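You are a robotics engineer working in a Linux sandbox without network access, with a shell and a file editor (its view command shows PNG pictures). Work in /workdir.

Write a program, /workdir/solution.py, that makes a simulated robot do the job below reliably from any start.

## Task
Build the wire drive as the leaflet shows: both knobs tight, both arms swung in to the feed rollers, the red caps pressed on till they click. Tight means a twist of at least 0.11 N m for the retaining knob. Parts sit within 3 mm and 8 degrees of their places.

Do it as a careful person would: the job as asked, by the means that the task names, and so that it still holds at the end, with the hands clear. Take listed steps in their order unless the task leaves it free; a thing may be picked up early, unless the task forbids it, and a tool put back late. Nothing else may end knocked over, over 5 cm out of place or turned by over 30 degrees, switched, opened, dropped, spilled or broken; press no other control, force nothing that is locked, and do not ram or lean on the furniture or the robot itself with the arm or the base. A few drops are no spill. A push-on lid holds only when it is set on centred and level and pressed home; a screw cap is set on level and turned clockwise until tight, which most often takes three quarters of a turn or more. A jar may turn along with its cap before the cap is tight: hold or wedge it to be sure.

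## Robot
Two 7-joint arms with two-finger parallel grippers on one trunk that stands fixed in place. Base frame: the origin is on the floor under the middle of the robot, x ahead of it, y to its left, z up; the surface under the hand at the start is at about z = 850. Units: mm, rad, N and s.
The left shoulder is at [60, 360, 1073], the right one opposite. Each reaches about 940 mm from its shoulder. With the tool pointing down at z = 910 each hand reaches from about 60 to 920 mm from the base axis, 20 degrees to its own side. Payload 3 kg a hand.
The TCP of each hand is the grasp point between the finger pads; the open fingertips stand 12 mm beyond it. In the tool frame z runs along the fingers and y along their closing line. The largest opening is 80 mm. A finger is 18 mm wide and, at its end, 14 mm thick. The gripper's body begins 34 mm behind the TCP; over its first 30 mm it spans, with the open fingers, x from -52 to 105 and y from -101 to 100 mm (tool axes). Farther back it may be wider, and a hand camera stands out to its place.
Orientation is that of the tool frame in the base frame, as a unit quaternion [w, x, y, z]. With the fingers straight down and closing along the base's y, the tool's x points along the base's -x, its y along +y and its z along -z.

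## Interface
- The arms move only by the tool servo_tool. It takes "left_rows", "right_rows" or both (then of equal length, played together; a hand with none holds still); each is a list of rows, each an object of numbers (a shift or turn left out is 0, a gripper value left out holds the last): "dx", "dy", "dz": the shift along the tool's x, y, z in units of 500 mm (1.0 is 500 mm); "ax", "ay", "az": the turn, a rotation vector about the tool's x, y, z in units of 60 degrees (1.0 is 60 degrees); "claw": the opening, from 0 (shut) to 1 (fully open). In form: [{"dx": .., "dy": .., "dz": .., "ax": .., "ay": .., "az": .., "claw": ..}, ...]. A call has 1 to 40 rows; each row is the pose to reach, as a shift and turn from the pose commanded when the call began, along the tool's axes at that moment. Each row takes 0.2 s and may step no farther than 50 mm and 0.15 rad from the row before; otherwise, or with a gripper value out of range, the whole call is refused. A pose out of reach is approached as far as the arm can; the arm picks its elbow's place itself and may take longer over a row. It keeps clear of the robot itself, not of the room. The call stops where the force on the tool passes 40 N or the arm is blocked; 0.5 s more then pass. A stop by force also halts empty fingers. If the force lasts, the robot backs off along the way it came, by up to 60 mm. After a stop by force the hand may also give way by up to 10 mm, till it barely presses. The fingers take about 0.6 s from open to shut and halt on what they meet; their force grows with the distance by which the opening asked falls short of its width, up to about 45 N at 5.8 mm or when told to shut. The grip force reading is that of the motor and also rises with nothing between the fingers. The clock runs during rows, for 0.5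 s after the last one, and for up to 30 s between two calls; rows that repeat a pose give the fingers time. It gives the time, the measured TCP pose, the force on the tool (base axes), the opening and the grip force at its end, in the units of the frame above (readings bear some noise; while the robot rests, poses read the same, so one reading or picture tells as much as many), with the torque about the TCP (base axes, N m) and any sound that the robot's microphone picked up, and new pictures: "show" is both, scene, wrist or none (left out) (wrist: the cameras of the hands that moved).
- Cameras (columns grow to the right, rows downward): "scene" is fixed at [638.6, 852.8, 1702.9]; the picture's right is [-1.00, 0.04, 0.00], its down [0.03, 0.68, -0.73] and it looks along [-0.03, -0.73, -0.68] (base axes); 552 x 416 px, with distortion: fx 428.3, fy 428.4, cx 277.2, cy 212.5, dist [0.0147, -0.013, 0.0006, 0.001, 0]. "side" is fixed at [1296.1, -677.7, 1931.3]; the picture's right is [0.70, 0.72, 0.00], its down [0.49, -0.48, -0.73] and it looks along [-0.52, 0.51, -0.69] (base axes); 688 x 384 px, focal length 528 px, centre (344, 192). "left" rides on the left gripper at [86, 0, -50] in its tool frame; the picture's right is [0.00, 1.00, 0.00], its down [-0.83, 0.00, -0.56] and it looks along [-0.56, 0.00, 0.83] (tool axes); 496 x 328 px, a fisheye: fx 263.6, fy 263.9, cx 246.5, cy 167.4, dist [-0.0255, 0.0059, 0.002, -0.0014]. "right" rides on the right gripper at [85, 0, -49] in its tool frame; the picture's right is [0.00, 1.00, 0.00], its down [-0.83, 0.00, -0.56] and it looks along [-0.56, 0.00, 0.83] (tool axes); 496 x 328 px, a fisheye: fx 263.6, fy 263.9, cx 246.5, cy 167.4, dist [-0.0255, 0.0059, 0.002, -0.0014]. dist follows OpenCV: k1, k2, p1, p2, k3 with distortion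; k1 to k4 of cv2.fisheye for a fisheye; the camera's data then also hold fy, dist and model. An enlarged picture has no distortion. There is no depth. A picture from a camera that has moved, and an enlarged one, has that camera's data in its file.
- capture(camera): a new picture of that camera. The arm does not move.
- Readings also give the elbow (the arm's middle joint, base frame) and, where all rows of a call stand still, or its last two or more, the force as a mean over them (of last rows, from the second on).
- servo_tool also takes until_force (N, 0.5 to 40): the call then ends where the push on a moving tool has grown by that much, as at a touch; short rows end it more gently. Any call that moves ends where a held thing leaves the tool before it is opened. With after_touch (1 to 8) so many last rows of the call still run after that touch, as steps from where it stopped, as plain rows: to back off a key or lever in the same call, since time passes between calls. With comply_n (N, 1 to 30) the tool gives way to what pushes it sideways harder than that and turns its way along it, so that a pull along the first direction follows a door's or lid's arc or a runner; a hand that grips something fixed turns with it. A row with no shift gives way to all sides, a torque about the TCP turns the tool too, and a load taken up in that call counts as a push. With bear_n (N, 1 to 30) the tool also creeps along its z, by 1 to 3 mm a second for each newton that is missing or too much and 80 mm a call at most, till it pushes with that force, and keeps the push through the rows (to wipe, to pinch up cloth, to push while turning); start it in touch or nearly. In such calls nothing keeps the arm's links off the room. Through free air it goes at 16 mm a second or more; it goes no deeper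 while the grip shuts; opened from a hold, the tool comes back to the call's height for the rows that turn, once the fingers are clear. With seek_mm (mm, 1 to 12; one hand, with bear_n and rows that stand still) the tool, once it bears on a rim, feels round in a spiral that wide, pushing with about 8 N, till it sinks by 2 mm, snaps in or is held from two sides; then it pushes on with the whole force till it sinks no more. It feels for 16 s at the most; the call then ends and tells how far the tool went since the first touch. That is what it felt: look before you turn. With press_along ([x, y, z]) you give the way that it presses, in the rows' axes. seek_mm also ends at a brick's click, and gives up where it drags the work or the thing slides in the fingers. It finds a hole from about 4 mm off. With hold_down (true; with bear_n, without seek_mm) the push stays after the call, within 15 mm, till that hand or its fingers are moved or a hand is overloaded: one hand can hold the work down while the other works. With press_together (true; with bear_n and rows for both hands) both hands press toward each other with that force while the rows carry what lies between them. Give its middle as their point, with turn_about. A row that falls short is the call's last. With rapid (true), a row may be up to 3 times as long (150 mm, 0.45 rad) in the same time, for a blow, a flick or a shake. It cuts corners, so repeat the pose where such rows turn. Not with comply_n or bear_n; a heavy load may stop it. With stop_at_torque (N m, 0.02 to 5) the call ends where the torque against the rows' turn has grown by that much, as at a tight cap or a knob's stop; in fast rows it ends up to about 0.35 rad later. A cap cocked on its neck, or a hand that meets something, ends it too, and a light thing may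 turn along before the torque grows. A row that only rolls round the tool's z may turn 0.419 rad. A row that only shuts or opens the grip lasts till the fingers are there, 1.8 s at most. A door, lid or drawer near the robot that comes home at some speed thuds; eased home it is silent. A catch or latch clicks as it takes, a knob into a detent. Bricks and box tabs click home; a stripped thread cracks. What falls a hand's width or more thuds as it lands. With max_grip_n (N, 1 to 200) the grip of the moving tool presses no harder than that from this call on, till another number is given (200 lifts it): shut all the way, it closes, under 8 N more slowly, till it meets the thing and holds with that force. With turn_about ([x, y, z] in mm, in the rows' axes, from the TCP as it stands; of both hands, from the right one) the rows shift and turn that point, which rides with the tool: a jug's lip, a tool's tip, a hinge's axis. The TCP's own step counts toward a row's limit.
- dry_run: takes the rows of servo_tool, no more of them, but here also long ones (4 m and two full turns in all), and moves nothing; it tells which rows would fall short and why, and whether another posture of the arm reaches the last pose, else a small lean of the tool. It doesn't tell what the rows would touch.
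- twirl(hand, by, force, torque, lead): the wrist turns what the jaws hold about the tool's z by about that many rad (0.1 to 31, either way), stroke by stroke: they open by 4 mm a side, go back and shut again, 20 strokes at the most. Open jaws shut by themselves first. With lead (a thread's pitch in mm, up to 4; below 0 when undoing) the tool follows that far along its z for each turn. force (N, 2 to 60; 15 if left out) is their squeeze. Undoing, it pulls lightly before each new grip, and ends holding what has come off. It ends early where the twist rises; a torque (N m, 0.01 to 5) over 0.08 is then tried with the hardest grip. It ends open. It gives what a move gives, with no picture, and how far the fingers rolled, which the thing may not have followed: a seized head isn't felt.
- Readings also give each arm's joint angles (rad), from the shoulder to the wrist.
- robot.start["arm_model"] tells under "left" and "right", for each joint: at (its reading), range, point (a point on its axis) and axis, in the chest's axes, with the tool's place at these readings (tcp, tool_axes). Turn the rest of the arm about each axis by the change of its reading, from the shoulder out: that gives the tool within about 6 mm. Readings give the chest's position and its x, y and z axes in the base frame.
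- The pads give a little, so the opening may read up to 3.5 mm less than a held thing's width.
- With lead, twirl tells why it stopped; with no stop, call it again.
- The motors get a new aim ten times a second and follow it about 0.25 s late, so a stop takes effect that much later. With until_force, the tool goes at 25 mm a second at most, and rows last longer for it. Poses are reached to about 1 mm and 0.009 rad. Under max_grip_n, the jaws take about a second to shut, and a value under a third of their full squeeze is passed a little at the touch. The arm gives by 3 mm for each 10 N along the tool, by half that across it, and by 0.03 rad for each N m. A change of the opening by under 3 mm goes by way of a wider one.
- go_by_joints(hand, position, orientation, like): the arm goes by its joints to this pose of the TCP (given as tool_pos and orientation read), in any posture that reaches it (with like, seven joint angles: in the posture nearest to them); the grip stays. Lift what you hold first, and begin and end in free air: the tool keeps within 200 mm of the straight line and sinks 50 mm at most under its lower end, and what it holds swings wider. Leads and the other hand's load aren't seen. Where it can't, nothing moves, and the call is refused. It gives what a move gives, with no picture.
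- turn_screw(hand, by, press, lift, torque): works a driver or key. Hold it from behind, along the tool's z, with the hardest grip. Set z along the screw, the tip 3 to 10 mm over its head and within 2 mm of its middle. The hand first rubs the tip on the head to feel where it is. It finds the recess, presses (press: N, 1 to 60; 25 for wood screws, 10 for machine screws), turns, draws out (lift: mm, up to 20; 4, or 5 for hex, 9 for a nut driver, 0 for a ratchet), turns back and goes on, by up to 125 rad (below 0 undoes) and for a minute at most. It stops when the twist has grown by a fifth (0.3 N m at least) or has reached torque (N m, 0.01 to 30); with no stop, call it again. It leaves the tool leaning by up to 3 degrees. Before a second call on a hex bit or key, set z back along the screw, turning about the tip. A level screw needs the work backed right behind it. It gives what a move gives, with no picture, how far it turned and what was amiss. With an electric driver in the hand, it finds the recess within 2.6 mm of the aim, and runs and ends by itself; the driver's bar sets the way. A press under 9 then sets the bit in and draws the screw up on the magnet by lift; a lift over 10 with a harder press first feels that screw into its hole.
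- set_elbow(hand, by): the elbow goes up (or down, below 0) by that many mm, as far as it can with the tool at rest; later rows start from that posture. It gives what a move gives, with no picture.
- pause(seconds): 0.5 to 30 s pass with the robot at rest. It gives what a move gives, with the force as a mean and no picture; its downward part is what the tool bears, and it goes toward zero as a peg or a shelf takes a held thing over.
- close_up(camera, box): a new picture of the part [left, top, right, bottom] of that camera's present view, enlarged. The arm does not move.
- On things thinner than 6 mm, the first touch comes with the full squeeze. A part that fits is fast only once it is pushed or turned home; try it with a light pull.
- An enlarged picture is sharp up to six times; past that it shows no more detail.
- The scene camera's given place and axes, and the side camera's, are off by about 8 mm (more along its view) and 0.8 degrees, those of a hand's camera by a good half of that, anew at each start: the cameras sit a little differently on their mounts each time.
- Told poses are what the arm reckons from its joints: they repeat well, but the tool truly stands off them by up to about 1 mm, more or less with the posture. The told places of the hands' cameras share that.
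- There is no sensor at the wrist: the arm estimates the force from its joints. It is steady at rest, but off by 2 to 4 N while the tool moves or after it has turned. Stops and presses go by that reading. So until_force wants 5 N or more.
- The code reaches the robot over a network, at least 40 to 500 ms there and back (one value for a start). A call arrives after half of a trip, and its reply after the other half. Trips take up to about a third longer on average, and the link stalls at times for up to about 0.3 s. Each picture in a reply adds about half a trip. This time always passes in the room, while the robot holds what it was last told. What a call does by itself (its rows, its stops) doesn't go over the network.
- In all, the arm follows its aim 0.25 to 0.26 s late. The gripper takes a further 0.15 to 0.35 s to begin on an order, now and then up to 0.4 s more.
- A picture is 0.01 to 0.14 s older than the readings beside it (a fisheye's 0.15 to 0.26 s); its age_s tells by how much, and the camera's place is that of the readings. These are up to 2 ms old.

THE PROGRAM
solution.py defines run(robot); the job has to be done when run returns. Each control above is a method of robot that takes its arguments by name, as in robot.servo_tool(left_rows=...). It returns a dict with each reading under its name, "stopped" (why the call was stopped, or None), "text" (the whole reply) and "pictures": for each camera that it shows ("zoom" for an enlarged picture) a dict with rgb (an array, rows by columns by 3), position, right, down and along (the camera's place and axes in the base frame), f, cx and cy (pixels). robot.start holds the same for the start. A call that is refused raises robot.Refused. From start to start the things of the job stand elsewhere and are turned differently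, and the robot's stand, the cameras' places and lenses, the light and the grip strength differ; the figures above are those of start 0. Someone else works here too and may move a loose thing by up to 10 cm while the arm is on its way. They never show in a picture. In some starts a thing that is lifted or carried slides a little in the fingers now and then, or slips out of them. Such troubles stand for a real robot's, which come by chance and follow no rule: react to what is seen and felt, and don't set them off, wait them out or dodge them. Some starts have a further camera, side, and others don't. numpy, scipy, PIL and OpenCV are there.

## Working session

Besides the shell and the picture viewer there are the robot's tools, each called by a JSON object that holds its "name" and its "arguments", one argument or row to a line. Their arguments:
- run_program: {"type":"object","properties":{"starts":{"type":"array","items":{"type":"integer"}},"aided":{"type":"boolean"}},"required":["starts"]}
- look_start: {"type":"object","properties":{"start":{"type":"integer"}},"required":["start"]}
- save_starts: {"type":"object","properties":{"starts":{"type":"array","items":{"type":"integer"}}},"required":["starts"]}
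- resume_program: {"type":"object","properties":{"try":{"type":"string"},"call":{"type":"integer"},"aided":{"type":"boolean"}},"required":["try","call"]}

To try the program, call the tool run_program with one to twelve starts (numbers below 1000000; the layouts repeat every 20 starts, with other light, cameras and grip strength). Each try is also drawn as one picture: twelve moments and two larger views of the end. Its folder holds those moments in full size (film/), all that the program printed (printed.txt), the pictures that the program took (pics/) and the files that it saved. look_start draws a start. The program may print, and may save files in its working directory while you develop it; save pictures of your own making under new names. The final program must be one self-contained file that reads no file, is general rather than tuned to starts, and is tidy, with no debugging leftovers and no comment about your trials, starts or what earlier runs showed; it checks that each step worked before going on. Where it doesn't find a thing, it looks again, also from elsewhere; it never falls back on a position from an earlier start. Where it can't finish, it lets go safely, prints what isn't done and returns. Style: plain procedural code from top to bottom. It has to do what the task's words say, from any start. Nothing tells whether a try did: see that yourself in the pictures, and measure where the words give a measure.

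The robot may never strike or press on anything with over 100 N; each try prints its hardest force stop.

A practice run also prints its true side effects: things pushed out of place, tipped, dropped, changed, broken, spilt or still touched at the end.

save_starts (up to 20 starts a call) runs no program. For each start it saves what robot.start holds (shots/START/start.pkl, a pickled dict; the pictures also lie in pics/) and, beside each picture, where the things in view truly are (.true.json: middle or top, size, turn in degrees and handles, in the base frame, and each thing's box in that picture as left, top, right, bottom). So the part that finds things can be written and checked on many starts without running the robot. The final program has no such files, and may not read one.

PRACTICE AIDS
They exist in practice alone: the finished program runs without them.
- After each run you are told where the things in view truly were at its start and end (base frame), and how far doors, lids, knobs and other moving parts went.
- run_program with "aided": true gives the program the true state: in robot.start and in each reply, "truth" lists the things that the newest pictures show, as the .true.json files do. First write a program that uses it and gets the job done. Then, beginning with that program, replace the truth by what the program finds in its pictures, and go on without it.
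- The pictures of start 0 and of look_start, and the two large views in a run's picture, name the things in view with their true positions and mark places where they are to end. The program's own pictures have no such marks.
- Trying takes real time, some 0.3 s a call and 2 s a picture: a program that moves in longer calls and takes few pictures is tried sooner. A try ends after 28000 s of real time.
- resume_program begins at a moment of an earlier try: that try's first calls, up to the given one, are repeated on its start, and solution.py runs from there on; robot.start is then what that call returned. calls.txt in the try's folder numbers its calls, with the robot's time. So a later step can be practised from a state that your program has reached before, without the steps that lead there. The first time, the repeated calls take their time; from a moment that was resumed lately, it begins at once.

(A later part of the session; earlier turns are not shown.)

{"name": "run_program", "arguments": {
  "starts": [24,25,27,28,29,30,33,34,35]
}}

```text
start 24: the program ran to its end; ended at 871 s after 548 calls; force stops 0; side effects: none; picture: runs/020_start24/film.png
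truly, at the start (base frame, mm): middle wire guide middle [479.0, -108.0, 865.0], turned -156.0 degrees; inlet wire guide middle [562.0, 461.0, 881.0], turned 148.0 degrees; drive pinion middle [521.0, 265.0, 876.0], turned -162.0 degrees; gear wheel middle [614.0, 297.0, 871.0], turned 169.0 degrees; feed roller middle [594.0, -367.0, 856.0], turned -130.0 degrees; pressure arm middle [645.0, 412.0, 878.0], turned -67.0 degrees; gear wheel middle [489.0, 482.0, 863.0], turned -173.0 degrees; feed roller middle [572.0, -236.0, 872.0], turned 98.0 degrees; pressure arm middle [444.0, -276.0, 875.0], turned -178.0 degrees; retaining knob middle [438.0, -192.0, 862.0], turned 29.0 degrees; pivot cap middle [460.0, 196.0, 858.0], turned 40.0 degrees; retaining knob middle [658.0, -110.0, 859.0], turned -106.0 degrees; pivot cap middle [658.0, -279.0, 874.0], turned 166.0 degrees; wire drive housing middle [575.0, 60.0, 890.0], turned -90.0 degrees; roller board middle [583.0, -245.0, 858.0], turned -89.0 degrees; hollow metal block middle [842.0, -59.0, 906.0], turned -90.0 degrees
truly, at the end (base frame, mm): middle wire guide middle [562.0, 67.0, 915.0], turned 90.0 degrees; inlet wire guide middle [562.0, 146.0, 915.0], turned -90.0 degrees; drive pinion middle [526.0, 67.0, 910.0], turned -138.0 degrees; gear wheel middle [543.0, 103.0, 905.0], turned 164.0 degrees; feed roller middle [594.0, -367.0, 856.0], turned -130.0 degrees; pressure arm middle [645.0, 412.0, 878.0], turned -67.0 degrees; gear wheel middle [425.0, 552.0, 855.0], turned 165.0 degrees; feed roller middle [572.0, -236.0, 872.0], turned 98.0 degrees; pressure arm middle [444.0, -276.0, 875.0], turned -178.0 degrees; retaining knob middle [438.0, -192.0, 862.0], turned 29.0 degrees; pivot cap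 middle [460.0, 196.0, 858.0], turned 40.0 degrees; retaining knob middle [658.0, -110.0, 859.0], turned -106.0 degrees; pivot cap middle [658.0, -279.0, 874.0], turned 166.0 degrees; steel test strip middle [530.0, -490.0, 853.0], turned -87.0 degrees; gear board middle [608.0, 368.0, 858.0], turned -87.0 degrees; emergency stop knob middle [340.0, 683.0, 932.0], slid to 0.0 (shut 0.0, open 7.0)
truly, parts that move: emergency stop knob slides from 0 (shut) to 7 (open) mm: 0 at the start, 0 to 0 on the way, 0 at the end; axis far button slides from 0 (shut) to 4 (open) mm: -0 at the start, -0 to -0 on the way, -0 at the end; axis carriage slides from 0 (shut) to 1300 (open) mm: 0 at the start, 0 to 0 on the way, 0 at the end
first gear: the left hand did not get there: stopped in row 7 (left hand): the held thing left the tool; the commanded pose is now the measured one
second gear: the gear is no longer where it was
second gear: there is no way to grip the gear
second gear: there is no way to grip the gear
second gear: there is no way to grip the gear
second gear: there is no way to grip the gear
second gear: there is no way to grip the gear
second gear: there is no way to grip the gear
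second gear: there is no way to grip the gear
second gear: there is no way to grip the gear
second gear: there is no way to grip the gear
second gear: there is no way to grip the gear
second gear: there is no way to grip the gear
second gear: there is no way to grip the gear
second gear: there is no way to grip the gear
second gear: there is no way to grip the gear
second gear: there is no way to grip the gear
second gear: there is no way to grip the gear
second gear: there is no way to grip the gear
second gear: there is no way to grip the gear
second gear: there is no way to grip the gear
Stopped: the second gear could not be fitted. Not done: second gear, first roller, second roller, first knob, second knob, first arm, second arm, first cap, second cap

start 25: the program ran to its end; ended at 1553 s after 764 calls; force stops 0; side effects: none; picture: runs/020_start25/film.png
truly, at the start (base frame, mm): middle wire guide middle [565.0, -53.0, 865.0], turned 110.0 degrees; inlet wire guide middle [684.0, 281.0, 881.0], turned 144.0 degrees; drive pinion middle [628.0, 193.0, 860.0], turned -117.0 degrees; gear wheel middle [539.0, 279.0, 867.0], turned -78.0 degrees; feed roller middle [643.0, -153.0, 856.0], turned -163.0 degrees; pressure arm middle [770.0, 335.0, 878.0], turned 119.0 degrees; gear wheel middle [564.0, 438.0, 855.0], turned -89.0 degrees; feed roller middle [634.0, -313.0, 872.0], turned -37.0 degrees; pressure arm middle [728.0, -339.0, 878.0], turned -10.0 degrees; retaining knob middle [505.0, -363.0, 859.0], turned 153.0 degrees; pivot cap middle [685.0, 196.0, 858.0], turned -167.0 degrees; retaining knob middle [737.0, -443.0, 859.0], turned 104.0 degrees; pivot cap middle [755.0, -145.0, 858.0], turned 57.0 degrees; roller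 board middle [688.0, -299.0, 858.0], turned -91.0 degrees; wire drive housing middle [675.0, 10.0, 890.0], turned -90.0 degrees; gear board middle [675.0, 315.0, 858.0], turned -90.0 degrees
truly, at the end (base frame, mm): middle wire guide middle [661.0, 17.0, 915.0], turned 89.0 degrees; inlet wire guide middle [662.0, 96.0, 915.0], turned -91.0 degrees; drive pinion middle [625.0, 17.0, 910.0], turned -74.0 degrees; gear wheel middle [643.0, 53.0, 905.0], turned -169.0 degrees; feed roller middle [642.0, 53.0, 916.0], turned -148.0 degrees; pressure arm middle [690.0, 73.0, 912.0], turned -119.0 degrees; gear wheel middle [642.0, -19.0, 905.0], turned -89.0 degrees; feed roller middle [642.0, -19.0, 916.0], turned -62.0 degrees; pressure arm middle [689.0, -39.0, 912.0], turned 118.0 degrees; retaining knob middle [643.0, 53.0, 931.0], turned 94.0 degrees; pivot cap middle [704.0, 99.0, 931.0], turned -135.0 degrees; retaining knob middle [642.0, -19.0, 931.0], turned -39.0 degrees; pivot cap middle [703.0, -65.0, 931.0], turned 121.0 degrees; emergency stop knob middle [440.0, 634.0, 932.0], slid to 0.0 (shut 0.0, open 7.0); axis far button middle [385.0, 712.0, 910.0], slid to -0.0 (shut 0.0, open 4.0); steel test strip middle [630.0, -540.0, 853.0], turned -87.0 degrees
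truly, parts that move: emergency stop knob slides from 0 (shut) to 7 (open) mm: 0 at the start, 0 to 0 on the way, 0 at the end; axis far button slides from 0 (shut) to 4 (open) mm: -0 at the start, -0 to -0 on the way, -0 at the end; axis carriage slides from 0 (shut) to 1300 (open) mm: 0 at the start, 0 to 0 on the way, 0 at the end
second roller: the right hand did not get there: stopped in row 6 (right hand): the held thing left the tool; the commanded pose is now the measured one
The wire drive is built.

start 27: the program ran to its end; ended at 653 s after 400 calls; force stops 1, the hardest at 40 N; side effects: none; picture: runs/020_start27/film.png
truly, at the start (base frame, mm): middle wire guide middle [577.0, -308.0, 881.0], turned 34.0 degrees; inlet wire guide middle [447.0, 432.0, 869.0], turned -135.0 degrees; drive pinion middle [659.0, 185.0, 860.0], turned -29.0 degrees; gear wheel middle [679.0, 415.0, 865.0], turned -57.0 degrees; feed roller middle [525.0, -260.0, 872.0], turned -77.0 degrees; pressure arm middle [706.0, 303.0, 878.0], turned 169.0 degrees; gear wheel middle [529.0, 288.0, 871.0], turned 128.0 degrees; feed roller middle [512.0, -330.0, 867.0], turned 126.0 degrees; pressure arm middle [713.0, -309.0, 878.0], turned 133.0 degrees; retaining knob middle [720.0, -171.0, 859.0], turned 158.0 degrees; pivot cap middle [511.0, 186.0, 858.0], turned 112.0 degrees; retaining knob middle [642.0, -299.0, 875.0], turned 80.0 degrees; pivot cap middle [678.0, -379.0, 874.0], turned -133.0 degrees; roller board middle [650.0, -321.0, 858.0], turned -91.0 degrees; gear board middle [615.0, 309.0, 858.0], turned -94.0 degrees; wire drive housing middle [625.0, 10.0, 890.0], turned -90.0 degrees
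truly, at the end (base frame, mm): middle wire guide middle [612.0, 17.0, 915.0], turned 90.0 degrees; inlet wire guide middle [612.0, 96.0, 915.0], turned -90.0 degrees; drive pinion middle [576.0, 17.0, 910.0], turned 32.0 degrees; gear wheel middle [593.0, -19.0, 905.0], turned 145.0 degrees; feed roller middle [593.0, 53.0, 916.0], turned -116.0 degrees; pressure arm middle [706.0, 303.0, 878.0], turned 169.0 degrees; gear wheel middle [593.0, 53.0, 905.0], turned 95.0 degrees; feed roller middle [512.0, -328.0, 867.0], turned 127.0 degrees; pressure arm middle [713.0, -309.0, 878.0], turned 133.0 degrees; retaining knob middle [720.0, -171.0, 859.0], turned 158.0 degrees; pivot cap middle [511.0, 186.0, 858.0], turned 112.0 degrees; retaining knob middle [642.0, -299.0, 875.0], turned 80.0 degrees; pivot cap middle [678.0, -379.0, 874.0], turned -133.0 degrees; emergency stop knob middle [390.0, 634.0, 932.0], slid to 0.0 (shut 0.0, open 7.0); gear board middle [615.0, 309.0, 858.0], turned -94.0 degrees; steel test strip middle [580.0, -540.0, 853.0], turned -87.0 degrees
truly, parts that move: emergency stop knob slides from 0 (shut) to 7 (open) mm: 0 at the start, 0 to 0 on the way, 0 at the end; axis far button slides from 0 (shut) to 4 (open) mm: -0 at the start, -0 to -0 on the way, -0 at the end; axis carriage slides from 0 (shut) to 1300 (open) mm: 0 at the start, 0 to 0 on the way, 0 at the end
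second roller: the left hand did not get there: it fell short
second roller: the left hand did not get there: it fell short
second roller: the left hand did not get there: it fell short
second roller: the left hand did not get there: it fell short
second roller: the left hand did not get there: it fell short
second roller: the left hand did not get there: it fell short
second roller: the left hand did not get there: it fell short
second roller: the left hand did not get there: it fell short
second roller: the left hand did not get there: it fell short
second roller: the left hand did not get there: it fell short
second roller: the left hand did not get there: it fell short
second roller: the left hand did not get there: it fell short
second roller: the left hand did not get there: it fell short
second roller: the left hand did not get there: it fell short
second roller: the left hand did not get there: it fell short
second roller: the left hand did not get there: it fell short
second roller: the left hand did not get there: it fell short
second roller: the left hand did not get there: it fell short
second roller: the left hand did not get there: it fell short
second roller: the left hand did not get there: it fell short
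Stopped: the second roller could not be fitted. Not done: second roller, first knob, second knob, first arm, second arm, first cap, second cap

start 28: the program ran to its end; ended at 1336 s after 646 calls; force stops 0; side effects: none; picture: runs/020_start28/film.png
truly, at the start (base frame, mm): middle wire guide middle [713.0, -112.0, 865.0], turned -21.0 degrees; inlet wire guide middle [588.0, 385.0, 881.0], turned -176.0 degrees; drive pinion middle [578.0, 230.0, 860.0], turned -59.0 degrees; gear wheel middle [650.0, 250.0, 868.0], turned -38.0 degrees; feed roller middle [643.0, -352.0, 867.0], turned 7.0 degrees; pressure arm middle [669.0, 371.0, 878.0], turned 61.0 degrees; gear wheel middle [720.0, 277.0, 871.0], turned 11.0 degrees; feed roller middle [577.0, -146.0, 872.0], turned 16.0 degrees; pressure arm middle [758.0, -210.0, 878.0], turned 167.0 degrees; retaining knob middle [535.0, -362.0, 864.0], turned 160.0 degrees; pivot cap middle [688.0, 483.0, 858.0], turned 115.0 degrees; retaining knob middle [722.0, -362.0, 859.0], turned 81.0 degrees; pivot cap middle [549.0, -295.0, 874.0], turned -21.0 degrees; roller board middle [675.0, -245.0, 858.0], turned -90.0 degrees; wire drive housing middle [675.0, 60.0, 890.0], turned -90.0 degrees; gear board middle [703.0, 356.0, 858.0], turned -89.0 degrees
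truly, at the end (base frame, mm): middle wire guide middle [661.0, 67.0, 915.0], turned 91.0 degrees; inlet wire guide middle [661.0, 145.0, 915.0], turned -90.0 degrees; drive pinion middle [625.0, 67.0, 910.0], turned -27.0 degrees; gear wheel middle [642.0, 102.0, 905.0], turned -39.0 degrees; feed roller middle [642.0, 31.0, 916.0], turned 27.0 degrees; pressure arm middle [689.0, 123.0, 912.0], turned -118.0 degrees; gear wheel middle [643.0, 31.0, 905.0], turned -10.0 degrees; feed roller middle [642.0, 103.0, 916.0], turned 33.0 degrees; pressure arm middle [689.0, 11.0, 912.0], turned 118.0 degrees; retaining knob middle [642.0, 31.0, 931.0], turned -145.0 degrees; pivot cap middle [703.0, 149.0, 931.0], turned 141.0 degrees; retaining knob middle [642.0, 103.0, 931.0], turned 158.0 degrees; pivot cap middle [703.0, -15.0, 931.0], turned 0.0 degrees; wire drive housing middle [674.0, 60.0, 890.0], turned -90.0 degrees; hollow metal block middle [942.0, -59.0, 906.0], turned -90.0 degrees; knurled fixture pin middle [900.0, 50.0, 859.0], turned -19.0 degrees
truly, parts that move: emergency stop knob slides from 0 (shut) to 7 (open) mm: 0 at the start, 0 to 0 on the way, 0 at the end; axis carriage slides from 0 (shut) to 1300 (open) mm: 0 at the start, 0 to 0 on the way, 0 at the end
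first cap: the right hand did not get there: it fell short
first cap: the right hand did not get there: it fell short
first cap: the right hand did not get there: it fell short
first cap: the right hand did not get there: it fell short
first cap: the right hand did not get there: it fell short
first cap: the right hand did not get there: it fell short
first cap: the right hand did not get there: it fell short
first cap: the right hand did not get there: it fell short
The wire drive is built.

start 29: the program ran to its end; ended at 1466 s after 652 calls; force stops 0; side effects: none; picture: runs/020_start29/film.png
truly, at the start (base frame, mm): middle wire guide middle [638.0, -483.0, 863.0], turned -178.0 degrees; inlet wire guide middle [554.0, 284.0, 881.0], turned -153.0 degrees; drive pinion middle [721.0, 350.0, 876.0], turned -135.0 degrees; gear wheel middle [530.0, 344.0, 864.0], turned 94.0 degrees; feed roller middle [673.0, -361.0, 872.0], turned 41.0 degrees; pressure arm middle [618.0, 140.0, 862.0], turned 9.0 degrees; gear wheel middle [623.0, 338.0, 871.0], turned 59.0 degrees; feed roller middle [551.0, -107.0, 856.0], turned -63.0 degrees; pressure arm middle [726.0, -275.0, 878.0], turned 74.0 degrees; retaining knob middle [610.0, -207.0, 859.0], turned 111.0 degrees; pivot cap middle [759.0, 248.0, 874.0], turned 165.0 degrees; retaining knob middle [535.0, -461.0, 859.0], turned -169.0 degrees; pivot cap middle [498.0, -400.0, 858.0], turned 63.0 degrees; wire drive housing middle [675.0, -40.0, 890.0], turned -90.0 degrees; roller board middle [675.0, -345.0, 858.0], turned -90.0 degrees; gear board middle [675.0, 265.0, 858.0], turned -90.0 degrees
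truly, at the end (base frame, mm): middle wire guide middle [662.0, -33.0, 915.0], turned 90.0 degrees; inlet wire guide middle [662.0, 46.0, 915.0], turned -90.0 degrees; drive pinion middle [625.0, -33.0, 910.0], turned -134.0 degrees; gear wheel middle [643.0, -69.0, 905.0], turned 27.0 degrees; feed roller middle [643.0, -69.0, 916.0], turned 14.0 degrees; pressure arm middle [690.0, 23.0, 912.0], turned -117.0 degrees; gear wheel middle [643.0, 3.0, 905.0], turned 19.0 degrees; feed roller middle [643.0, 3.0, 916.0], turned -132.0 degrees; pressure arm middle [690.0, -89.0, 912.0], turned 117.0 degrees; retaining knob middle [643.0, 3.0, 931.0], turned -163.0 degrees; pivot cap middle [704.0, 49.0, 931.0], turned 166.0 degrees; retaining knob middle [642.0, -69.0, 931.0], turned -87.0 degrees; pivot cap middle [703.0, -115.0, 931.0], turned 173.0 degrees; emergency stop knob middle [440.0, 584.0, 932.0], slid to 0.0 (shut 0.0, open 7.0); axis far button middle [385.0, 662.0, 910.0], slid to -0.0 (shut 0.0, open 4.0); axis home button middle [385.0, 712.0, 910.0], slid to -0.0 (shut 0.0, open 4.0)
truly, parts that move: emergency stop knob slides from 0 (shut) to 7 (open) mm: 0 at the start, 0 to 0 on the way, 0 at the end; axis far button slides from 0 (shut) to 4 (open) mm: -0 at the start, -0 to -0 on the way, -0 at the end; axis home button slides from 0 (shut) to 4 (open) mm: -0 at the start, -0 to -0 on the way, -0 at the end; axis carriage slides from 0 (shut) to 1300 (open) mm: 0 at the start, 0 to 0 on the way, 0 at the end
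The wire drive is built.

start 30: the program ran to its end; ended at 1624 s after 880 calls; force stops 0; side effects: none; picture: runs/020_start30/film.png
truly, at the start (base frame, mm): middle wire guide middle [631.0, -374.0, 881.0], turned 106.0 degrees; inlet wire guide middle [660.0, 268.0, 881.0], turned -13.0 degrees; drive pinion middle [597.0, 148.0, 870.0], turned -161.0 degrees; gear wheel middle [536.0, 337.0, 871.0], turned -34.0 degrees; feed roller middle [553.0, -93.0, 856.0], turned -71.0 degrees; pressure arm middle [707.0, 322.0, 878.0], turned -79.0 degrees; gear wheel middle [633.0, 387.0, 863.0], turned 24.0 degrees; feed roller middle [655.0, -467.0, 864.0], turned 111.0 degrees; pressure arm middle [750.0, -351.0, 878.0], turned -18.0 degrees; retaining knob middle [701.0, -269.0, 875.0], turned -110.0 degrees; pivot cap middle [665.0, 190.0, 874.0], turned -27.0 degrees; retaining knob middle [584.0, -409.0, 875.0], turned -95.0 degrees; pivot cap middle [760.0, -223.0, 858.0], turned -174.0 degrees; gear board middle [631.0, 267.0, 858.0], turned -79.0 degrees; roller board middle [684.0, -352.0, 858.0], turned -95.0 degrees; wire drive housing middle [675.0, -40.0, 890.0], turned -90.0 degrees
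truly, at the end (base frame, mm): middle wire guide middle [661.0, -33.0, 915.0], turned 90.0 degrees; inlet wire guide middle [661.0, 46.0, 915.0], turned -91.0 degrees; drive pinion middle [625.0, -33.0, 910.0], turned 78.0 degrees; gear wheel middle [642.0, 3.0, 905.0], turned -74.0 degrees; feed roller middle [642.0, 3.0, 916.0], turned -145.0 degrees; pressure arm middle [690.0, 22.0, 912.0], turned -117.0 degrees; gear wheel middle [642.0, -69.0, 905.0], turned 5.0 degrees; feed roller middle [642.0, -69.0, 916.0], turned 122.0 degrees; pressure arm middle [689.0, -90.0, 912.0], turned 118.0 degrees; retaining knob middle [642.0, 3.0, 931.0], turned -94.0 degrees; pivot cap middle [703.0, 49.0, 931.0], turned -14.0 degrees; retaining knob middle [642.0, -69.0, 931.0], turned -73.0 degrees; pivot cap middle [703.0, -115.0, 931.0], turned 64.0 degrees; emergency stop knob middle [440.0, 584.0, 932.0], slid to 0.0 (shut 0.0, open 7.0); gear board middle [631.0, 267.0, 858.0], turned -79.0 degrees; roller board middle [684.0, -352.0, 858.0], turned -95.0 degrees
truly, parts that move: emergency stop knob slides from 0 (shut) to 7 (open) mm: 0 at the start, 0 to 0 on the way, 0 at the end; axis carriage slides from 0 (shut) to 1300 (open) mm: 0 at the start, 0 to 0 on the way, 0 at the end
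first gear: the left hand did not get there: stopped in row 10 (left hand): the held thing left the tool; the commanded pose is now the measured one
second gear: the left hand did not get there: stopped in row 7 (left hand): the held thing left the tool; the commanded pose is now the measured one
second cap: the right hand did not get there: it fell short
second cap: the right hand did not get there: it fell short
second cap: the right hand did not get there: stopped in row 5 (right hand): the arm was blocked (forearm on something outside); the commanded pose is now the measured one
The wire drive is built.

start 33: the program ran to its end; ended at 1477 s after 707 calls; force stops 0; side effects: none; picture: runs/020_start33/film.png
truly, at the start (base frame, mm): middle wire guide middle [659.0, -232.0, 881.0], turned 58.0 degrees; inlet wire guide middle [570.0, 243.0, 881.0], turned -154.0 degrees; drive pinion middle [483.0, 110.0, 860.0], turned -107.0 degrees; gear wheel middle [669.0, 212.0, 867.0], turned -125.0 degrees; feed roller middle [647.0, -334.0, 872.0], turned -15.0 degrees; pressure arm middle [665.0, 388.0, 878.0], turned 48.0 degrees; gear wheel middle [586.0, 311.0, 871.0], turned -161.0 degrees; feed roller middle [600.0, -151.0, 856.0], turned -5.0 degrees; pressure arm middle [720.0, -423.0, 871.0], turned 125.0 degrees; retaining knob middle [484.0, -65.0, 859.0], turned 6.0 degrees; pivot cap middle [479.0, 412.0, 860.0], turned 174.0 degrees; retaining knob middle [657.0, -446.0, 859.0], turned -80.0 degrees; pivot cap middle [654.0, -148.0, 858.0], turned 116.0 degrees; gear board middle [598.0, 309.0, 858.0], turned -81.0 degrees; roller board middle [625.0, -295.0, 858.0], turned -90.0 degrees; wire drive housing middle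 [625.0, 10.0, 890.0], turned -90.0 degrees
truly, at the end (base frame, mm): middle wire guide middle [612.0, 17.0, 915.0], turned 91.0 degrees; inlet wire guide middle [612.0, 96.0, 915.0], turned -90.0 degrees; drive pinion middle [576.0, 17.0, 910.0], turned -69.0 degrees; gear wheel middle [592.0, 53.0, 905.0], turned 70.0 degrees; feed roller middle [593.0, -19.0, 916.0], turned -36.0 degrees; pressure arm middle [640.0, 72.0, 912.0], turned -118.0 degrees; gear wheel middle [593.0, -19.0, 905.0], turned 170.0 degrees; feed roller middle [592.0, 52.0, 916.0], turned 12.0 degrees; pressure arm middle [640.0, -39.0, 912.0], turned 117.0 degrees; retaining knob middle [593.0, 53.0, 931.0], turned 31.0 degrees; pivot cap middle [654.0, 99.0, 931.0], turned -93.0 degrees; retaining knob middle [593.0, -19.0, 931.0], turned 176.0 degrees; pivot cap middle [654.0, -65.0, 931.0], turned 0.0 degrees; emergency stop knob middle [390.0, 633.0, 932.0], slid to 0.0 (shut 0.0, open 7.0); gear board middle [598.0, 309.0, 858.0], turned -81.0 degrees; steel test strip middle [580.0, -540.0, 853.0], turned -87.0 degrees
truly, parts that move: emergency stop knob slides from 0 (shut) to 7 (open) mm: 0 at the start, 0 to 0 on the way, 0 at the end; axis far button slides from 0 (shut) to 4 (open) mm: -0 at the start, -0 to -0 on the way, -0 at the end; axis carriage slides from 0 (shut) to 1300 (open) mm: 0 at the start, 0 to 0 on the way, 0 at the end
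The wire drive is built.

start 34: the program ran to its end; ended at 1428 s after 619 calls; force stops 0; side effects: none; picture: runs/020_start34/film.png
truly, at the start (base frame, mm): middle wire guide middle [534.0, -275.0, 865.0], turned 127.0 degrees; inlet wire guide middle [724.0, 84.0, 865.0], turned -171.0 degrees; drive pinion middle [576.0, 239.0, 876.0], turned 88.0 degrees; gear wheel middle [663.0, 88.0, 855.0], turned -83.0 degrees; feed roller middle [694.0, -267.0, 856.0], turned -54.0 degrees; pressure arm middle [701.0, 344.0, 871.0], turned -84.0 degrees; gear wheel middle [595.0, 321.0, 867.0], turned 2.0 degrees; feed roller middle [699.0, -389.0, 872.0], turned 43.0 degrees; pressure arm middle [760.0, -355.0, 878.0], turned -90.0 degrees; retaining knob middle [611.0, -362.0, 875.0], turned -80.0 degrees; pivot cap middle [634.0, 157.0, 874.0], turned -28.0 degrees; retaining knob middle [640.0, -262.0, 859.0], turned 84.0 degrees; pivot cap middle [699.0, -451.0, 874.0], turned 70.0 degrees; gear board middle [675.0, 215.0, 858.0], turned -90.0 degrees; roller board middle [675.0, -395.0, 858.0], turned -90.0 degrees; wire drive housing middle [675.0, -90.0, 890.0], turned -90.0 degrees
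truly, at the end (base frame, mm): middle wire guide middle [662.0, -83.0, 915.0], turned -88.0 degrees; inlet wire guide middle [661.0, -4.0, 915.0], turned -91.0 degrees; drive pinion middle [626.0, -83.0, 910.0], turned 112.0 degrees; gear wheel middle [643.0, -47.0, 905.0], turned -83.0 degrees; feed roller middle [642.0, -47.0, 916.0], turned 159.0 degrees; pressure arm middle [690.0, -27.0, 912.0], turned -118.0 degrees; gear wheel middle [642.0, -119.0, 905.0], turned -160.0 degrees; feed roller middle [643.0, -119.0, 916.0], turned 29.0 degrees; pressure arm middle [690.0, -139.0, 912.0], turned 118.0 degrees; retaining knob middle [643.0, -119.0, 931.0], turned -92.0 degrees; pivot cap middle [704.0, -1.0, 931.0], turned -10.0 degrees; retaining knob middle [643.0, -47.0, 931.0], turned 146.0 degrees; pivot cap middle [704.0, -165.0, 931.0], turned 89.0 degrees; emergency stop knob middle [440.0, 534.0, 932.0], slid to 0.0 (shut 0.0, open 7.0); axis far button middle [385.0, 612.0, 910.0], slid to -0.0 (shut 0.0, open 4.0); axis home button middle [385.0, 662.0, 910.0], slid to -0.0 (shut 0.0, open 4.0)
truly, parts that move: emergency stop knob slides from 0 (shut) to 7 (open) mm: 0 at the start, 0 to 0 on the way, 0 at the end; axis carriage slides from 0 (shut) to 1300 (open) mm: 0 at the start, 0 to 0 on the way, 0 at the end; axis far button slides from 0 (shut) to 4 (open) mm: -0 at the start, -0 to -0 on the way, -0 at the end; axis home button slides from 0 (shut) to 4 (open) mm: -0 at the start, -0 to -0 on the way, -0 at the end
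second gear: the gear is no longer where it was
The wire drive is built.

start 35: the program ran to its end; ended at 1298 s after 638 calls; force stops 0; side effects: none; picture: runs/020_start35/film.png
truly, at the start (base frame, mm): middle wire guide middle [491.0, -19.0, 865.0], turned -21.0 degrees; inlet wire guide middle [649.0, 225.0, 865.0], turned -117.0 degrees; drive pinion middle [562.0, 349.0, 876.0], turned 169.0 degrees; gear wheel middle [479.0, 407.0, 864.0], turned 143.0 degrees; feed roller middle [596.0, -358.0, 865.0], turned -129.0 degrees; pressure arm middle [649.0, 339.0, 878.0], turned -33.0 degrees; gear wheel middle [604.0, 475.0, 865.0], turned -80.0 degrees; feed roller middle [715.0, -211.0, 872.0], turned 101.0 degrees; pressure arm middle [707.0, -127.0, 864.0], turned -4.0 degrees; retaining knob middle [509.0, -167.0, 875.0], turned 90.0 degrees; pivot cap middle [694.0, 272.0, 874.0], turned -104.0 degrees; retaining knob middle [517.0, -406.0, 859.0], turned 43.0 degrees; pivot cap middle [668.0, -283.0, 874.0], turned 25.0 degrees; roller board middle [625.0, -245.0, 858.0], turned -90.0 degrees; gear board middle [625.0, 365.0, 858.0], turned -90.0 degrees; wire drive housing middle [625.0, 60.0, 890.0], turned -90.0 degrees
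truly, at the end (base frame, mm): middle wire guide middle [611.0, 67.0, 915.0], turned -90.0 degrees; inlet wire guide middle [611.0, 146.0, 915.0], turned -90.0 degrees; drive pinion middle [575.0, 67.0, 910.0], turned -179.0 degrees; gear wheel middle [592.0, 103.0, 905.0], turned 58.0 degrees; feed roller middle [592.0, 31.0, 916.0], turned -108.0 degrees; pressure arm middle [640.0, 123.0, 912.0], turned -117.0 degrees; gear wheel middle [592.0, 31.0, 905.0], turned 120.0 degrees; feed roller middle [592.0, 103.0, 916.0], turned -155.0 degrees; pressure arm middle [640.0, 11.0, 912.0], turned 118.0 degrees; retaining knob middle [592.0, 103.0, 931.0], turned 110.0 degrees; pivot cap middle [653.0, 149.0, 931.0], turned -101.0 degrees; retaining knob middle [593.0, 31.0, 931.0], turned -13.0 degrees; pivot cap middle [654.0, -15.0, 931.0], turned 50.0 degrees; emergency stop knob middle [390.0, 683.0, 932.0], slid to 0.0 (shut 0.0, open 7.0); steel test strip middle [580.0, -490.0, 853.0], turned -87.0 degrees; gear board middle [625.0, 365.0, 858.0], turned -90.0 degrees
truly, parts that move: emergency stop knob slides from 0 (shut) to 7 (open) mm: 0 at the start, 0 to 0 on the way, 0 at the end; axis far button slides from 0 (shut) to 4 (open) mm: -0 at the start, -0 to -0 on the way, -0 at the end; axis carriage slides from 0 (shut) to 1300 (open) mm: 0 at the start, 0 to 0 on the way, 0 at the end
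The wire drive is built.
```

```bash
cd /workdir; cut -c1-210 runs/020_start27/trace.txt | awk '/== second roller/{f=1} f' | head -40; echo; grep -n "force on\|40 N\|passed" runs/020_start27/trace.txt | cut -c1-250 | head
```

```text
[ 333   554s] == second roller
[ 339   564s]    inspect: [ 517.2 -330.   863.7] tilt 45 yaw -4 share 0.55 moved 1.0  #90..91
[ 339   564s]    plan_pick: left lean 45 yaw -170 width 37 open 51 inhand tilt 0 
[ 350   589s]    take_hold: gap 36.4 share 0.73 P [ 0.  -0.  14.2] axis [-0.  0. -1.]  #92
[ 352   592s]    measure_held: share 0.87 P [-1.13 -0.31 14.07] axis [ 0.  0. -1.]  #93
[ 355   596s]    put_on TROUBLE: the left hand did not get there: it fell short pics 94..93
[ 357   598s]    recover TROUBLE: the left hand did not get there: it fell short pics 94..93
[ 359   600s]    recover TROUBLE: the left hand did not get there: it fell short pics 94..93
[ 361   602s]    recover TROUBLE: the left hand did not get there: it fell short pics 94..93
[ 363   604s]    recover TROUBLE: the left hand did not get there: it fell short pics 94..93
[ 365   605s]    recover TROUBLE: the left hand did not get there: it fell short pics 94..93
[ 367   607s]    recover TROUBLE: the left hand did not get there: it fell short pics 94..93
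[ 369   609s]    recover TROUBLE: the left hand did not get there: it fell short pics 94..93
[ 371   611s]    recover TROUBLE: the left hand did not get there: it fell short pics 94..93
[ 373   613s]    recover TROUBLE: the left hand did not get there: it fell short pics 94..93
[ 375   614s]    recover TROUBLE: the left hand did not get there: it fell short pics 94..93
[ 377   616s]    recover TROUBLE: the left hand did not get there: it fell short pics 94..93
[ 379   618s]    recover TROUBLE: the left hand did not get there: it fell short pics 94..93
[ 381   620s]    recover TROUBLE: the left hand did not get there: it fell short pics 94..93
[ 383   622s]    recover TROUBLE: the left hand did not get there: it fell short pics 94..93
[ 385   624s]    recover TROUBLE: the left hand did not get there: it fell short pics 94..93
[ 387   626s]    recover TROUBLE: the left hand did not get there: it fell short pics 94..93
[ 389   627s]    recover TROUBLE: the left hand did not get there: it fell short pics 94..93
[ 391   629s]    recover TROUBLE: the left hand did not get there: it fell short pics 94..93
[ 393   631s]    recover TROUBLE: the left hand did not get there: it fell short pics 94..93
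[ 395   640s]       play 6 -> [ 506.6 -328.2  873.8] aim z 850.6 F [-0.5 -1.1  1.1] part [ 515.79 -328.22  863.08] | force as was asked; the commanded pose now lies on the row's
[ 400   653s] end; real 926 cpu 86 rss MB 372

2:[  23    44s]       play 5 -> [564.3  91.8 912.4] aim z 904.9 F [ 0.  -0.2  0.7] part  | the force on the tool passed its limit at 40 N (the readings
```

```bash
cd /workdir; cut -c1-210 runs/020_start28/trace.txt | awk '/== first cap/{f=1} f' | head -42; echo; cut -c1-230 runs/020_start30/trace.txt | awk '/== second cap/{f=1} f' | head -50
```

```text
[ 545  1186s] == first cap
[ 551  1198s]    inspect: [688.3 482.5 849.9] tilt 0 yaw -42 share 0.79 moved 2.3  #148..149
[ 551  1198s]    plan_pick: left lean 0 yaw -72 width 20 open 34 inhand tilt 0 
[ 559  1210s]    take_hold: gap 18.7 share 0.84 P [-0.  0. 15.] axis [ 0. -0. -1.]  #150
[ 561  1212s]    measure_held: share 0.76 P [-1.09 -0.31 16.09] axis [ 0.  0. -1.]  #151
[ 565  1219s]    measure_held: share 0.73 P [-0.84 -0.34 16.  ] axis [ 0.  0. -1.]  #152
[ 567  1220s]    measure_held: share 0.74 P [-0.84 -0.34 16.  ] axis [ 0.  0. -1.]  #153
[ 569  1220s]    measure_site: share 0.71 seat [702.44 147.76] [702.68 148.61] [703.02 147.95]  #154..155
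[ 573  1227s]       play 7 -> [703.7 148.4 938.8] aim z 934.0 F [-1.6 -1.   1.2] part [703.91 147.53 922.8 ] | force as was asked; the commanded pose now lies on the row's
[ 574  1229s]       HEARD ['heard: snap']
[ 574  1229s]       play 10 -> [703.2 148.3 937.6] aim z 930.3 F [ 2.3 -2.5 -1.9] part [703.51 147.42 921.6 ] | force as was asked; the commanded pose now lies on the row's
[ 577  1233s]    on_pin: share 0.69 at [703.16 148.29] height -0.77 yaw -19.7  #156
[ 577  1233s] == second cap
[ 586  1248s]    inspect: [ 548.8 -295.8  865.9] tilt 0 yaw -9 share 0.55 moved 0.6  #157..158
[ 586  1248s]    plan_pick: right lean 0 yaw -39 width 20 open 34 inhand tilt 0 
[ 595  1261s]    take_hold: gap 18.7 share 0.79 P [ 0.  0. 15.] axis [-0. -0. -1.]  #159
[ 597  1263s]    measure_held: share 0.74 P [-1.17 -0.23 15.52] axis [ 0. -0. -1.]  #160
[ 601  1269s]    measure_held: share 0.70 P [-1.28 -0.22 15.62] axis [ 0. -0. -1.]  #161
[ 603  1271s]    measure_held: share 0.70 P [-1.31 -0.22 15.64] axis [ 0. -0. -1.]  #162
[ 605  1271s]    measure_site: share 0.75 seat [704.16 -16.05] [704.44 -15.78] [704.48 -15.8 ]  #163..164
[ 609  1277s]       play 7 -> [703.7 -14.5 945.2] aim z 933.7 F [ 1.5  0.1 -0.8] part [704.89 -15.22 929.56] | force as was asked; the commanded pose now lies on the row's
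[ 610  1279s]       HEARD ['heard: snap']
[ 610  1279s]       play 12 -> [704.6 -15.7 937.5] aim z 930.2 F [ 2.4 -2.3 -0.1] part [705.79 -16.39 921.86] | force as was asked; the commanded pose now lies on the row's
[ 613  1283s]    on_pin: share 0.84 at [704.19 -16.21] height -0.40 yaw 9.1  #165
[ 613  1283s] == first arm
[ 617  1292s]    on_pin: share 0.46 at [703.22 147.94] height -0.36 yaw -118.0  #166
[ 617  1292s] == second arm
[ 621  1302s]    on_pin: share 0.49 at [703.95 -15.94] height -1.66 yaw 118.1  #167
[ 621  1302s] == first cap
[ 625  1306s]    recover TROUBLE: the right hand did not get there: it fell short pics 168..167
[ 629  1310s]    recover TROUBLE: the right hand did not get there: it fell short pics 168..167
[ 633  1314s]    recover TROUBLE: the right hand did not get there: it fell short pics 168..167
[ 637  1317s]    recover TROUBLE: the right hand did not get there: it fell short pics 168..167
[ 640  1324s]    on_pin: share 0.85 at [702.95 148.49] height -0.36 yaw -18.9  #168
[ 640  1324s] == second cap
[ 644  1333s]    on_pin: share 0.80 at [704.01 -15.88] height -0.60 yaw 11.8  #169
[ 646  1336s] end; real 1763 cpu 121 rss MB 371

[ 681  1334s] == second cap
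[ 690  1350s]    inspect: [ 759.3 -222.4  865.9] tilt 180 yaw 6 share 0.76 moved 1.0  #182..183
[ 690  1350s]    plan_pick: right lean 30 yaw 135 width 20 open 34 inhand tilt 150 
[ 693  1358s]    take_hold TROUBLE: the right hand did not get there: it fell short pics 184..183
[ 695  1360s]    recover TROUBLE: the right hand did not get there: it fell short pics 184..183
[ 702  1372s]    inspect: [ 759.6 -223.   865.9] tilt 180 yaw 46 share 0.71 moved 0.7  #184..185
[ 702  1372s]    plan_pick: right lean 24 yaw 106 width 20 open 34 inhand tilt 156 
[ 711  1391s]    take_hold: gap 19.1 share 0.68 P [-3.3  0.   2.7] axis [ 0.41 -0.    0.91]  #186
[ 713  1393s]    measure_held: share 0.68 P [-2.85 -0.11  1.88] axis [ 0.41 -0.01  0.91]  #187
[ 713  1393s]    plan_drop: at [  72. -287.  -17.] lean 48 part tilt 108 
[ 718  1405s]    measure_held: share 0.65 P [-7.62  0.31  5.55] axis [ 0.41 -0.01  0.91]  #188
[ 719  1408s]       play 6 -> [ 734.3 -319.5  889.1] aim z 889.2 F [0.  0.4 1.6] part [ 734.86 -320.32  879.72] | None
[ 721  1411s]    put_down:   #188
[ 727  1421s]    inspect: [ 738.6 -323.   875.8] tilt 90 yaw -161 share 0.71 moved 4.6  #189..190
[ 727  1421s]    plan_pick: right lean 48 yaw 109 width 20 open 34 inhand tilt 42 
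[ 731  1433s]       play -> [ 724.6 -280.9  927.7] aim z 909.3 F [-8.1  5.9  4.9] part  | the arm was blocked (forearm on something outside); the comm
[ 731  1433s]    take_hold TROUBLE: the right hand did not get there: stopped in row 5 (right hand): the arm was blocked (forearm on something outside); the commanded pose is now the measured one pics 191..190
[ 736  1444s]    find_housing: [661.9 -33.2 899.3] tilt 0 yaw -1  #191
[ 742  1450s]    look_around: cap [  73 -283  -24] t88 m39  #192
[ 807  1492s]    survey: 2 boards; cap [  74 -283  -25] t88 m44 cpu 5s #193..206
[ 807  1492s]    recover:  cpu 9s #191..206
[ 812  1506s]    inspect: [ 738.7 -323.1  875.8] tilt 90 yaw -161 share 0.70 moved 0.8  #207..208
[ 812  1506s]    plan_pick: right lean 30 yaw -71 width 20 open 34 inhand tilt 60 
[ 821  1520s]    take_hold: gap 18.7 share 0.56 P [-6.9 -0.  14. ] axis [ 0.87  0.01 -0.5 ]  #209
[ 823  1522s]    measure_held: share 0.87 P [-7.11 -0.24 14.39] axis [ 0.87  0.01 -0.5 ]  #210
[ 823  1522s]    plan_drop: at [  72. -287.  -17.] lean 48 part tilt 12 
[ 827  1532s]    measure_held: share 0.92 P [-7.3  -0.2  15.24] axis [ 0.87  0.01 -0.5 ]  #211
[ 828  1535s]       play 6 -> [ 734.6 -320.   883.8] aim z 883.7 F [-1.1  0.  -2. ] part [ 732.36 -314.01  868.16] | None
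[ 830  1539s]    put_down:   #211
[ 836  1549s]    inspect: [ 732.6 -314.5  865.9] tilt 0 yaw 29 share 0.70 moved 3.0  #212..213
[ 836  1549s]    plan_pick: right lean 0 yaw -41 width 20 open 34 inhand tilt 0 
[ 844  1562s]    take_hold: gap 19.4 share 0.81 P [-0. -0. 15.] axis [-0.  0. -1.]  #214
[ 846  1564s]    measure_held: share 0.70 P [-1.38 -0.04 13.85] axis [ 0. -0. -1.]  #215
[ 850  1569s]    measure_held: share 0.66 P [-1.22 -0.09 13.77] axis [ 0. -0. -1.]  #216
[ 852  1571s]    measure_held: share 0.70 P [-1.23 -0.08 13.78] axis [ 0. -0. -1.]  #217
[ 854  1571s]    measure_site: share 0.80 seat [ 704.19 -115.14] [ 702.85 -115.62] [ 703.04 -115.95]  #218..219
[ 858  1577s]       play 7 -> [ 702.4 -115.2  937.2] aim z 931.8 F [-0.2  0.   0.9] part [ 703.53 -115.7   923.42] | force as was asked; the commanded pose now lies on the row's
[ 859  1579s]       HEARD ['heard: snap']
[ 859  1579s]       play 10 -> [ 702.4 -115.5  936.1] aim z 928.7 F [ 2.6 -1.7 -0.8] part [ 703.52 -116.03  922.32] | force as was asked; the commanded pose now lies on the row's
[ 862  1582s]    on_pin: share 0.83 at [ 703.16 -115.85] height -0.24 yaw 51.4  #220
[ 862  1582s] == first arm
[ 866  1591s]    on_pin: share 0.46 at [704.14  48.34] height 0.69 yaw -117.5  #221
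[ 866  1591s] == second arm
[ 870  1600s]    on_pin: share 0.54 at [ 703.46 -115.85] height -0.59 yaw 118.2  #222
[ 870  1600s] == first cap
[ 874  1610s]    on_pin: share 0.88 at [703.89  48.76] height 0.75 yaw 0.6  #223
[ 874  1610s] == second cap
[ 878  1619s]    on_pin: share 0.83 at [ 703.22 -115.56] height -0.57 yaw 50.9  #224
[ 880  1624s] end; real 2164 cpu 194 rss MB 402
```

```bash
cd /workdir; sed -n 2p runs/020_start27/trace.txt; cp solution.py /tmp/sol020.py; cat > solution.py <<'E'
import numpy as np, cv2
from scipy.spatial.transform import Rotation
def run(robot):
    r=robot.start
    keep=lambda t:'\n'.join(l for l in t.splitlines() if not any(w in l for w in('chest','force','moment','finger','time_s')))
    print(keep(r['text']))
    hand=min(('left','right'),key=lambda h:r[h+'_tool_pos'][2])
    w,x,y,z=r[hand+'_orientation']; R=Rotation.from_quat([x,y,z,w]).as_matrix()
    up=R.T@[0,0,1]
    rows=[dict(zip(('dx','dy','dz'),map(float,up*10*k/500))) for k in range(1,7)]
    print(robot.dry_run(**{hand+'_rows':rows})['text'])
    r=robot.servo_tool(**{hand+'_rows':rows}); print(keep(r['text']))
    p=robot.capture(camera='scene')['pictures']['scene']; cv2.imwrite('scene_now.png',np.asarray(p['rgb'])[:,:,::-1])
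E
```

```text
[  23    44s]       play 5 -> [564.3  91.8 912.4] aim z 904.9 F [ 0.  -0.2  0.7] part  | the force on the tool passed its limit at 40 N (the readings
```

{"name": "resume_program", "arguments": {
  "try": "020_start27",
  "call": 353
}}

```text
start 27: the program ran to its end; ended at 596 s after 3 calls; force stops 1, the hardest at 40 N; side effects: drive roller1 is still touched; picture: runs/021_start27/film.png
truly, at the start (base frame, mm): middle wire guide middle [577.0, -308.0, 881.0], turned 34.0 degrees; inlet wire guide middle [447.0, 432.0, 869.0], turned -135.0 degrees; drive pinion middle [659.0, 185.0, 860.0], turned -29.0 degrees; gear wheel middle [679.0, 415.0, 865.0], turned -57.0 degrees; feed roller middle [525.0, -260.0, 872.0], turned -77.0 degrees; pressure arm middle [706.0, 303.0, 878.0], turned 169.0 degrees; gear wheel middle [529.0, 288.0, 871.0], turned 128.0 degrees; feed roller middle [512.0, -330.0, 867.0], turned 126.0 degrees; pressure arm middle [713.0, -309.0, 878.0], turned 133.0 degrees; retaining knob middle [720.0, -171.0, 859.0], turned 158.0 degrees; pivot cap middle [511.0, 186.0, 858.0], turned 112.0 degrees; retaining knob middle [642.0, -299.0, 875.0], turned 80.0 degrees; pivot cap middle [678.0, -379.0, 874.0], turned -133.0 degrees; roller board middle [650.0, -321.0, 858.0], turned -91.0 degrees; gear board middle [615.0, 309.0, 858.0], turned -94.0 degrees; wire drive housing middle [625.0, 10.0, 890.0], turned -90.0 degrees
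truly, at the end (base frame, mm): middle wire guide middle [612.0, 17.0, 915.0], turned 90.0 degrees; inlet wire guide middle [612.0, 96.0, 915.0], turned -90.0 degrees; drive pinion middle [576.0, 17.0, 910.0], turned 32.0 degrees; gear wheel middle [593.0, -19.0, 905.0], turned 145.0 degrees; feed roller middle [593.0, 53.0, 916.0], turned -116.0 degrees; pressure arm middle [706.0, 303.0, 878.0], turned 169.0 degrees; gear wheel middle [593.0, 53.0, 905.0], turned 95.0 degrees; feed roller middle [512.0, -329.0, 1001.0], turned 126.0 degrees; pressure arm middle [713.0, -309.0, 878.0], turned 133.0 degrees; retaining knob middle [720.0, -171.0, 859.0], turned 158.0 degrees; pivot cap middle [511.0, 186.0, 858.0], turned 112.0 degrees; retaining knob middle [642.0, -299.0, 875.0], turned 80.0 degrees; pivot cap middle [678.0, -379.0, 874.0], turned -133.0 degrees; roller board middle [650.0, -321.0, 858.0], turned -91.0 degrees; steel test strip middle [580.0, -540.0, 853.0], turned -87.0 degrees; wire drive housing middle [625.0, 10.0, 890.0], turned -90.0 degrees
truly, parts that move: emergency stop knob slides from 0 (shut) to 7 (open) mm: 0 at the start, 0 to 0 on the way, 0 at the end; axis far button slides from 0 (shut) to 4 (open) mm: -0 at the start, -0 to -0 on the way, -0 at the end; axis carriage slides from 0 (shut) to 1300 (open) mm: 0 at the start, 0 to 0 on the way, 0 at the end
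left_tool_pos: [506.4, -329.5, 1006.5]
left_orientation: [0.028, 0.921, 0.055, 0.385]
left_joint angles: [-1.475, -1.031, 2.213, 1.227, 0.047, 0.77, -1.841]
left_elbow: [96.9, 57.9, 1193.0]
right_tool_pos: [399.5, -390.3, 1199.4]
right_orientation: [0.003, -0.002, 1.0, 0.001]
right_joint angles: [0.408, -0.754, -0.354, 2.374, -0.239, 1.485, 0.162]
right_elbow: [-75.0, -450.0, 1355.9]
left joints allow a turn about the tool's z of: [2.094, -3.142]
stops so far: 1, the hardest at 40 N
left hand would fall short: row 1, 2, 3, 4, 5, 6 (row 1: the arm would meet the other arm; short by 9.0 mm and 0.0 rad; no clear posture reaches the last pose from here; it does with the tool turned by [0.017, -0.262, 0.017] rad about the base axes)
left_tool_pos: [506.6, -329.5, 1007.8]
left_orientation: [0.028, 0.921, 0.055, 0.385]
left_joint angles: [-1.475, -1.03, 2.213, 1.225, 0.047, 0.771, -1.843]
left_elbow: [96.9, 59.1, 1193.3]
left hand out of reach, approached as far as the arm can: row 1 (row 1: the arm would meet the other arm; short by 9.0 mm and 0.0 rad)
right_tool_pos: [399.5, -390.3, 1199.4]
right_orientation: [0.003, -0.002, 1.0, 0.001]
right_joint angles: [0.408, -0.754, -0.354, 2.374, -0.239, 1.485, 0.162]
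right_elbow: [-75.0, -450.0, 1355.9]
left joints allow a turn about the tool's z of: [1.396, -1.222]
stops so far: 1, the hardest at 40 N
```

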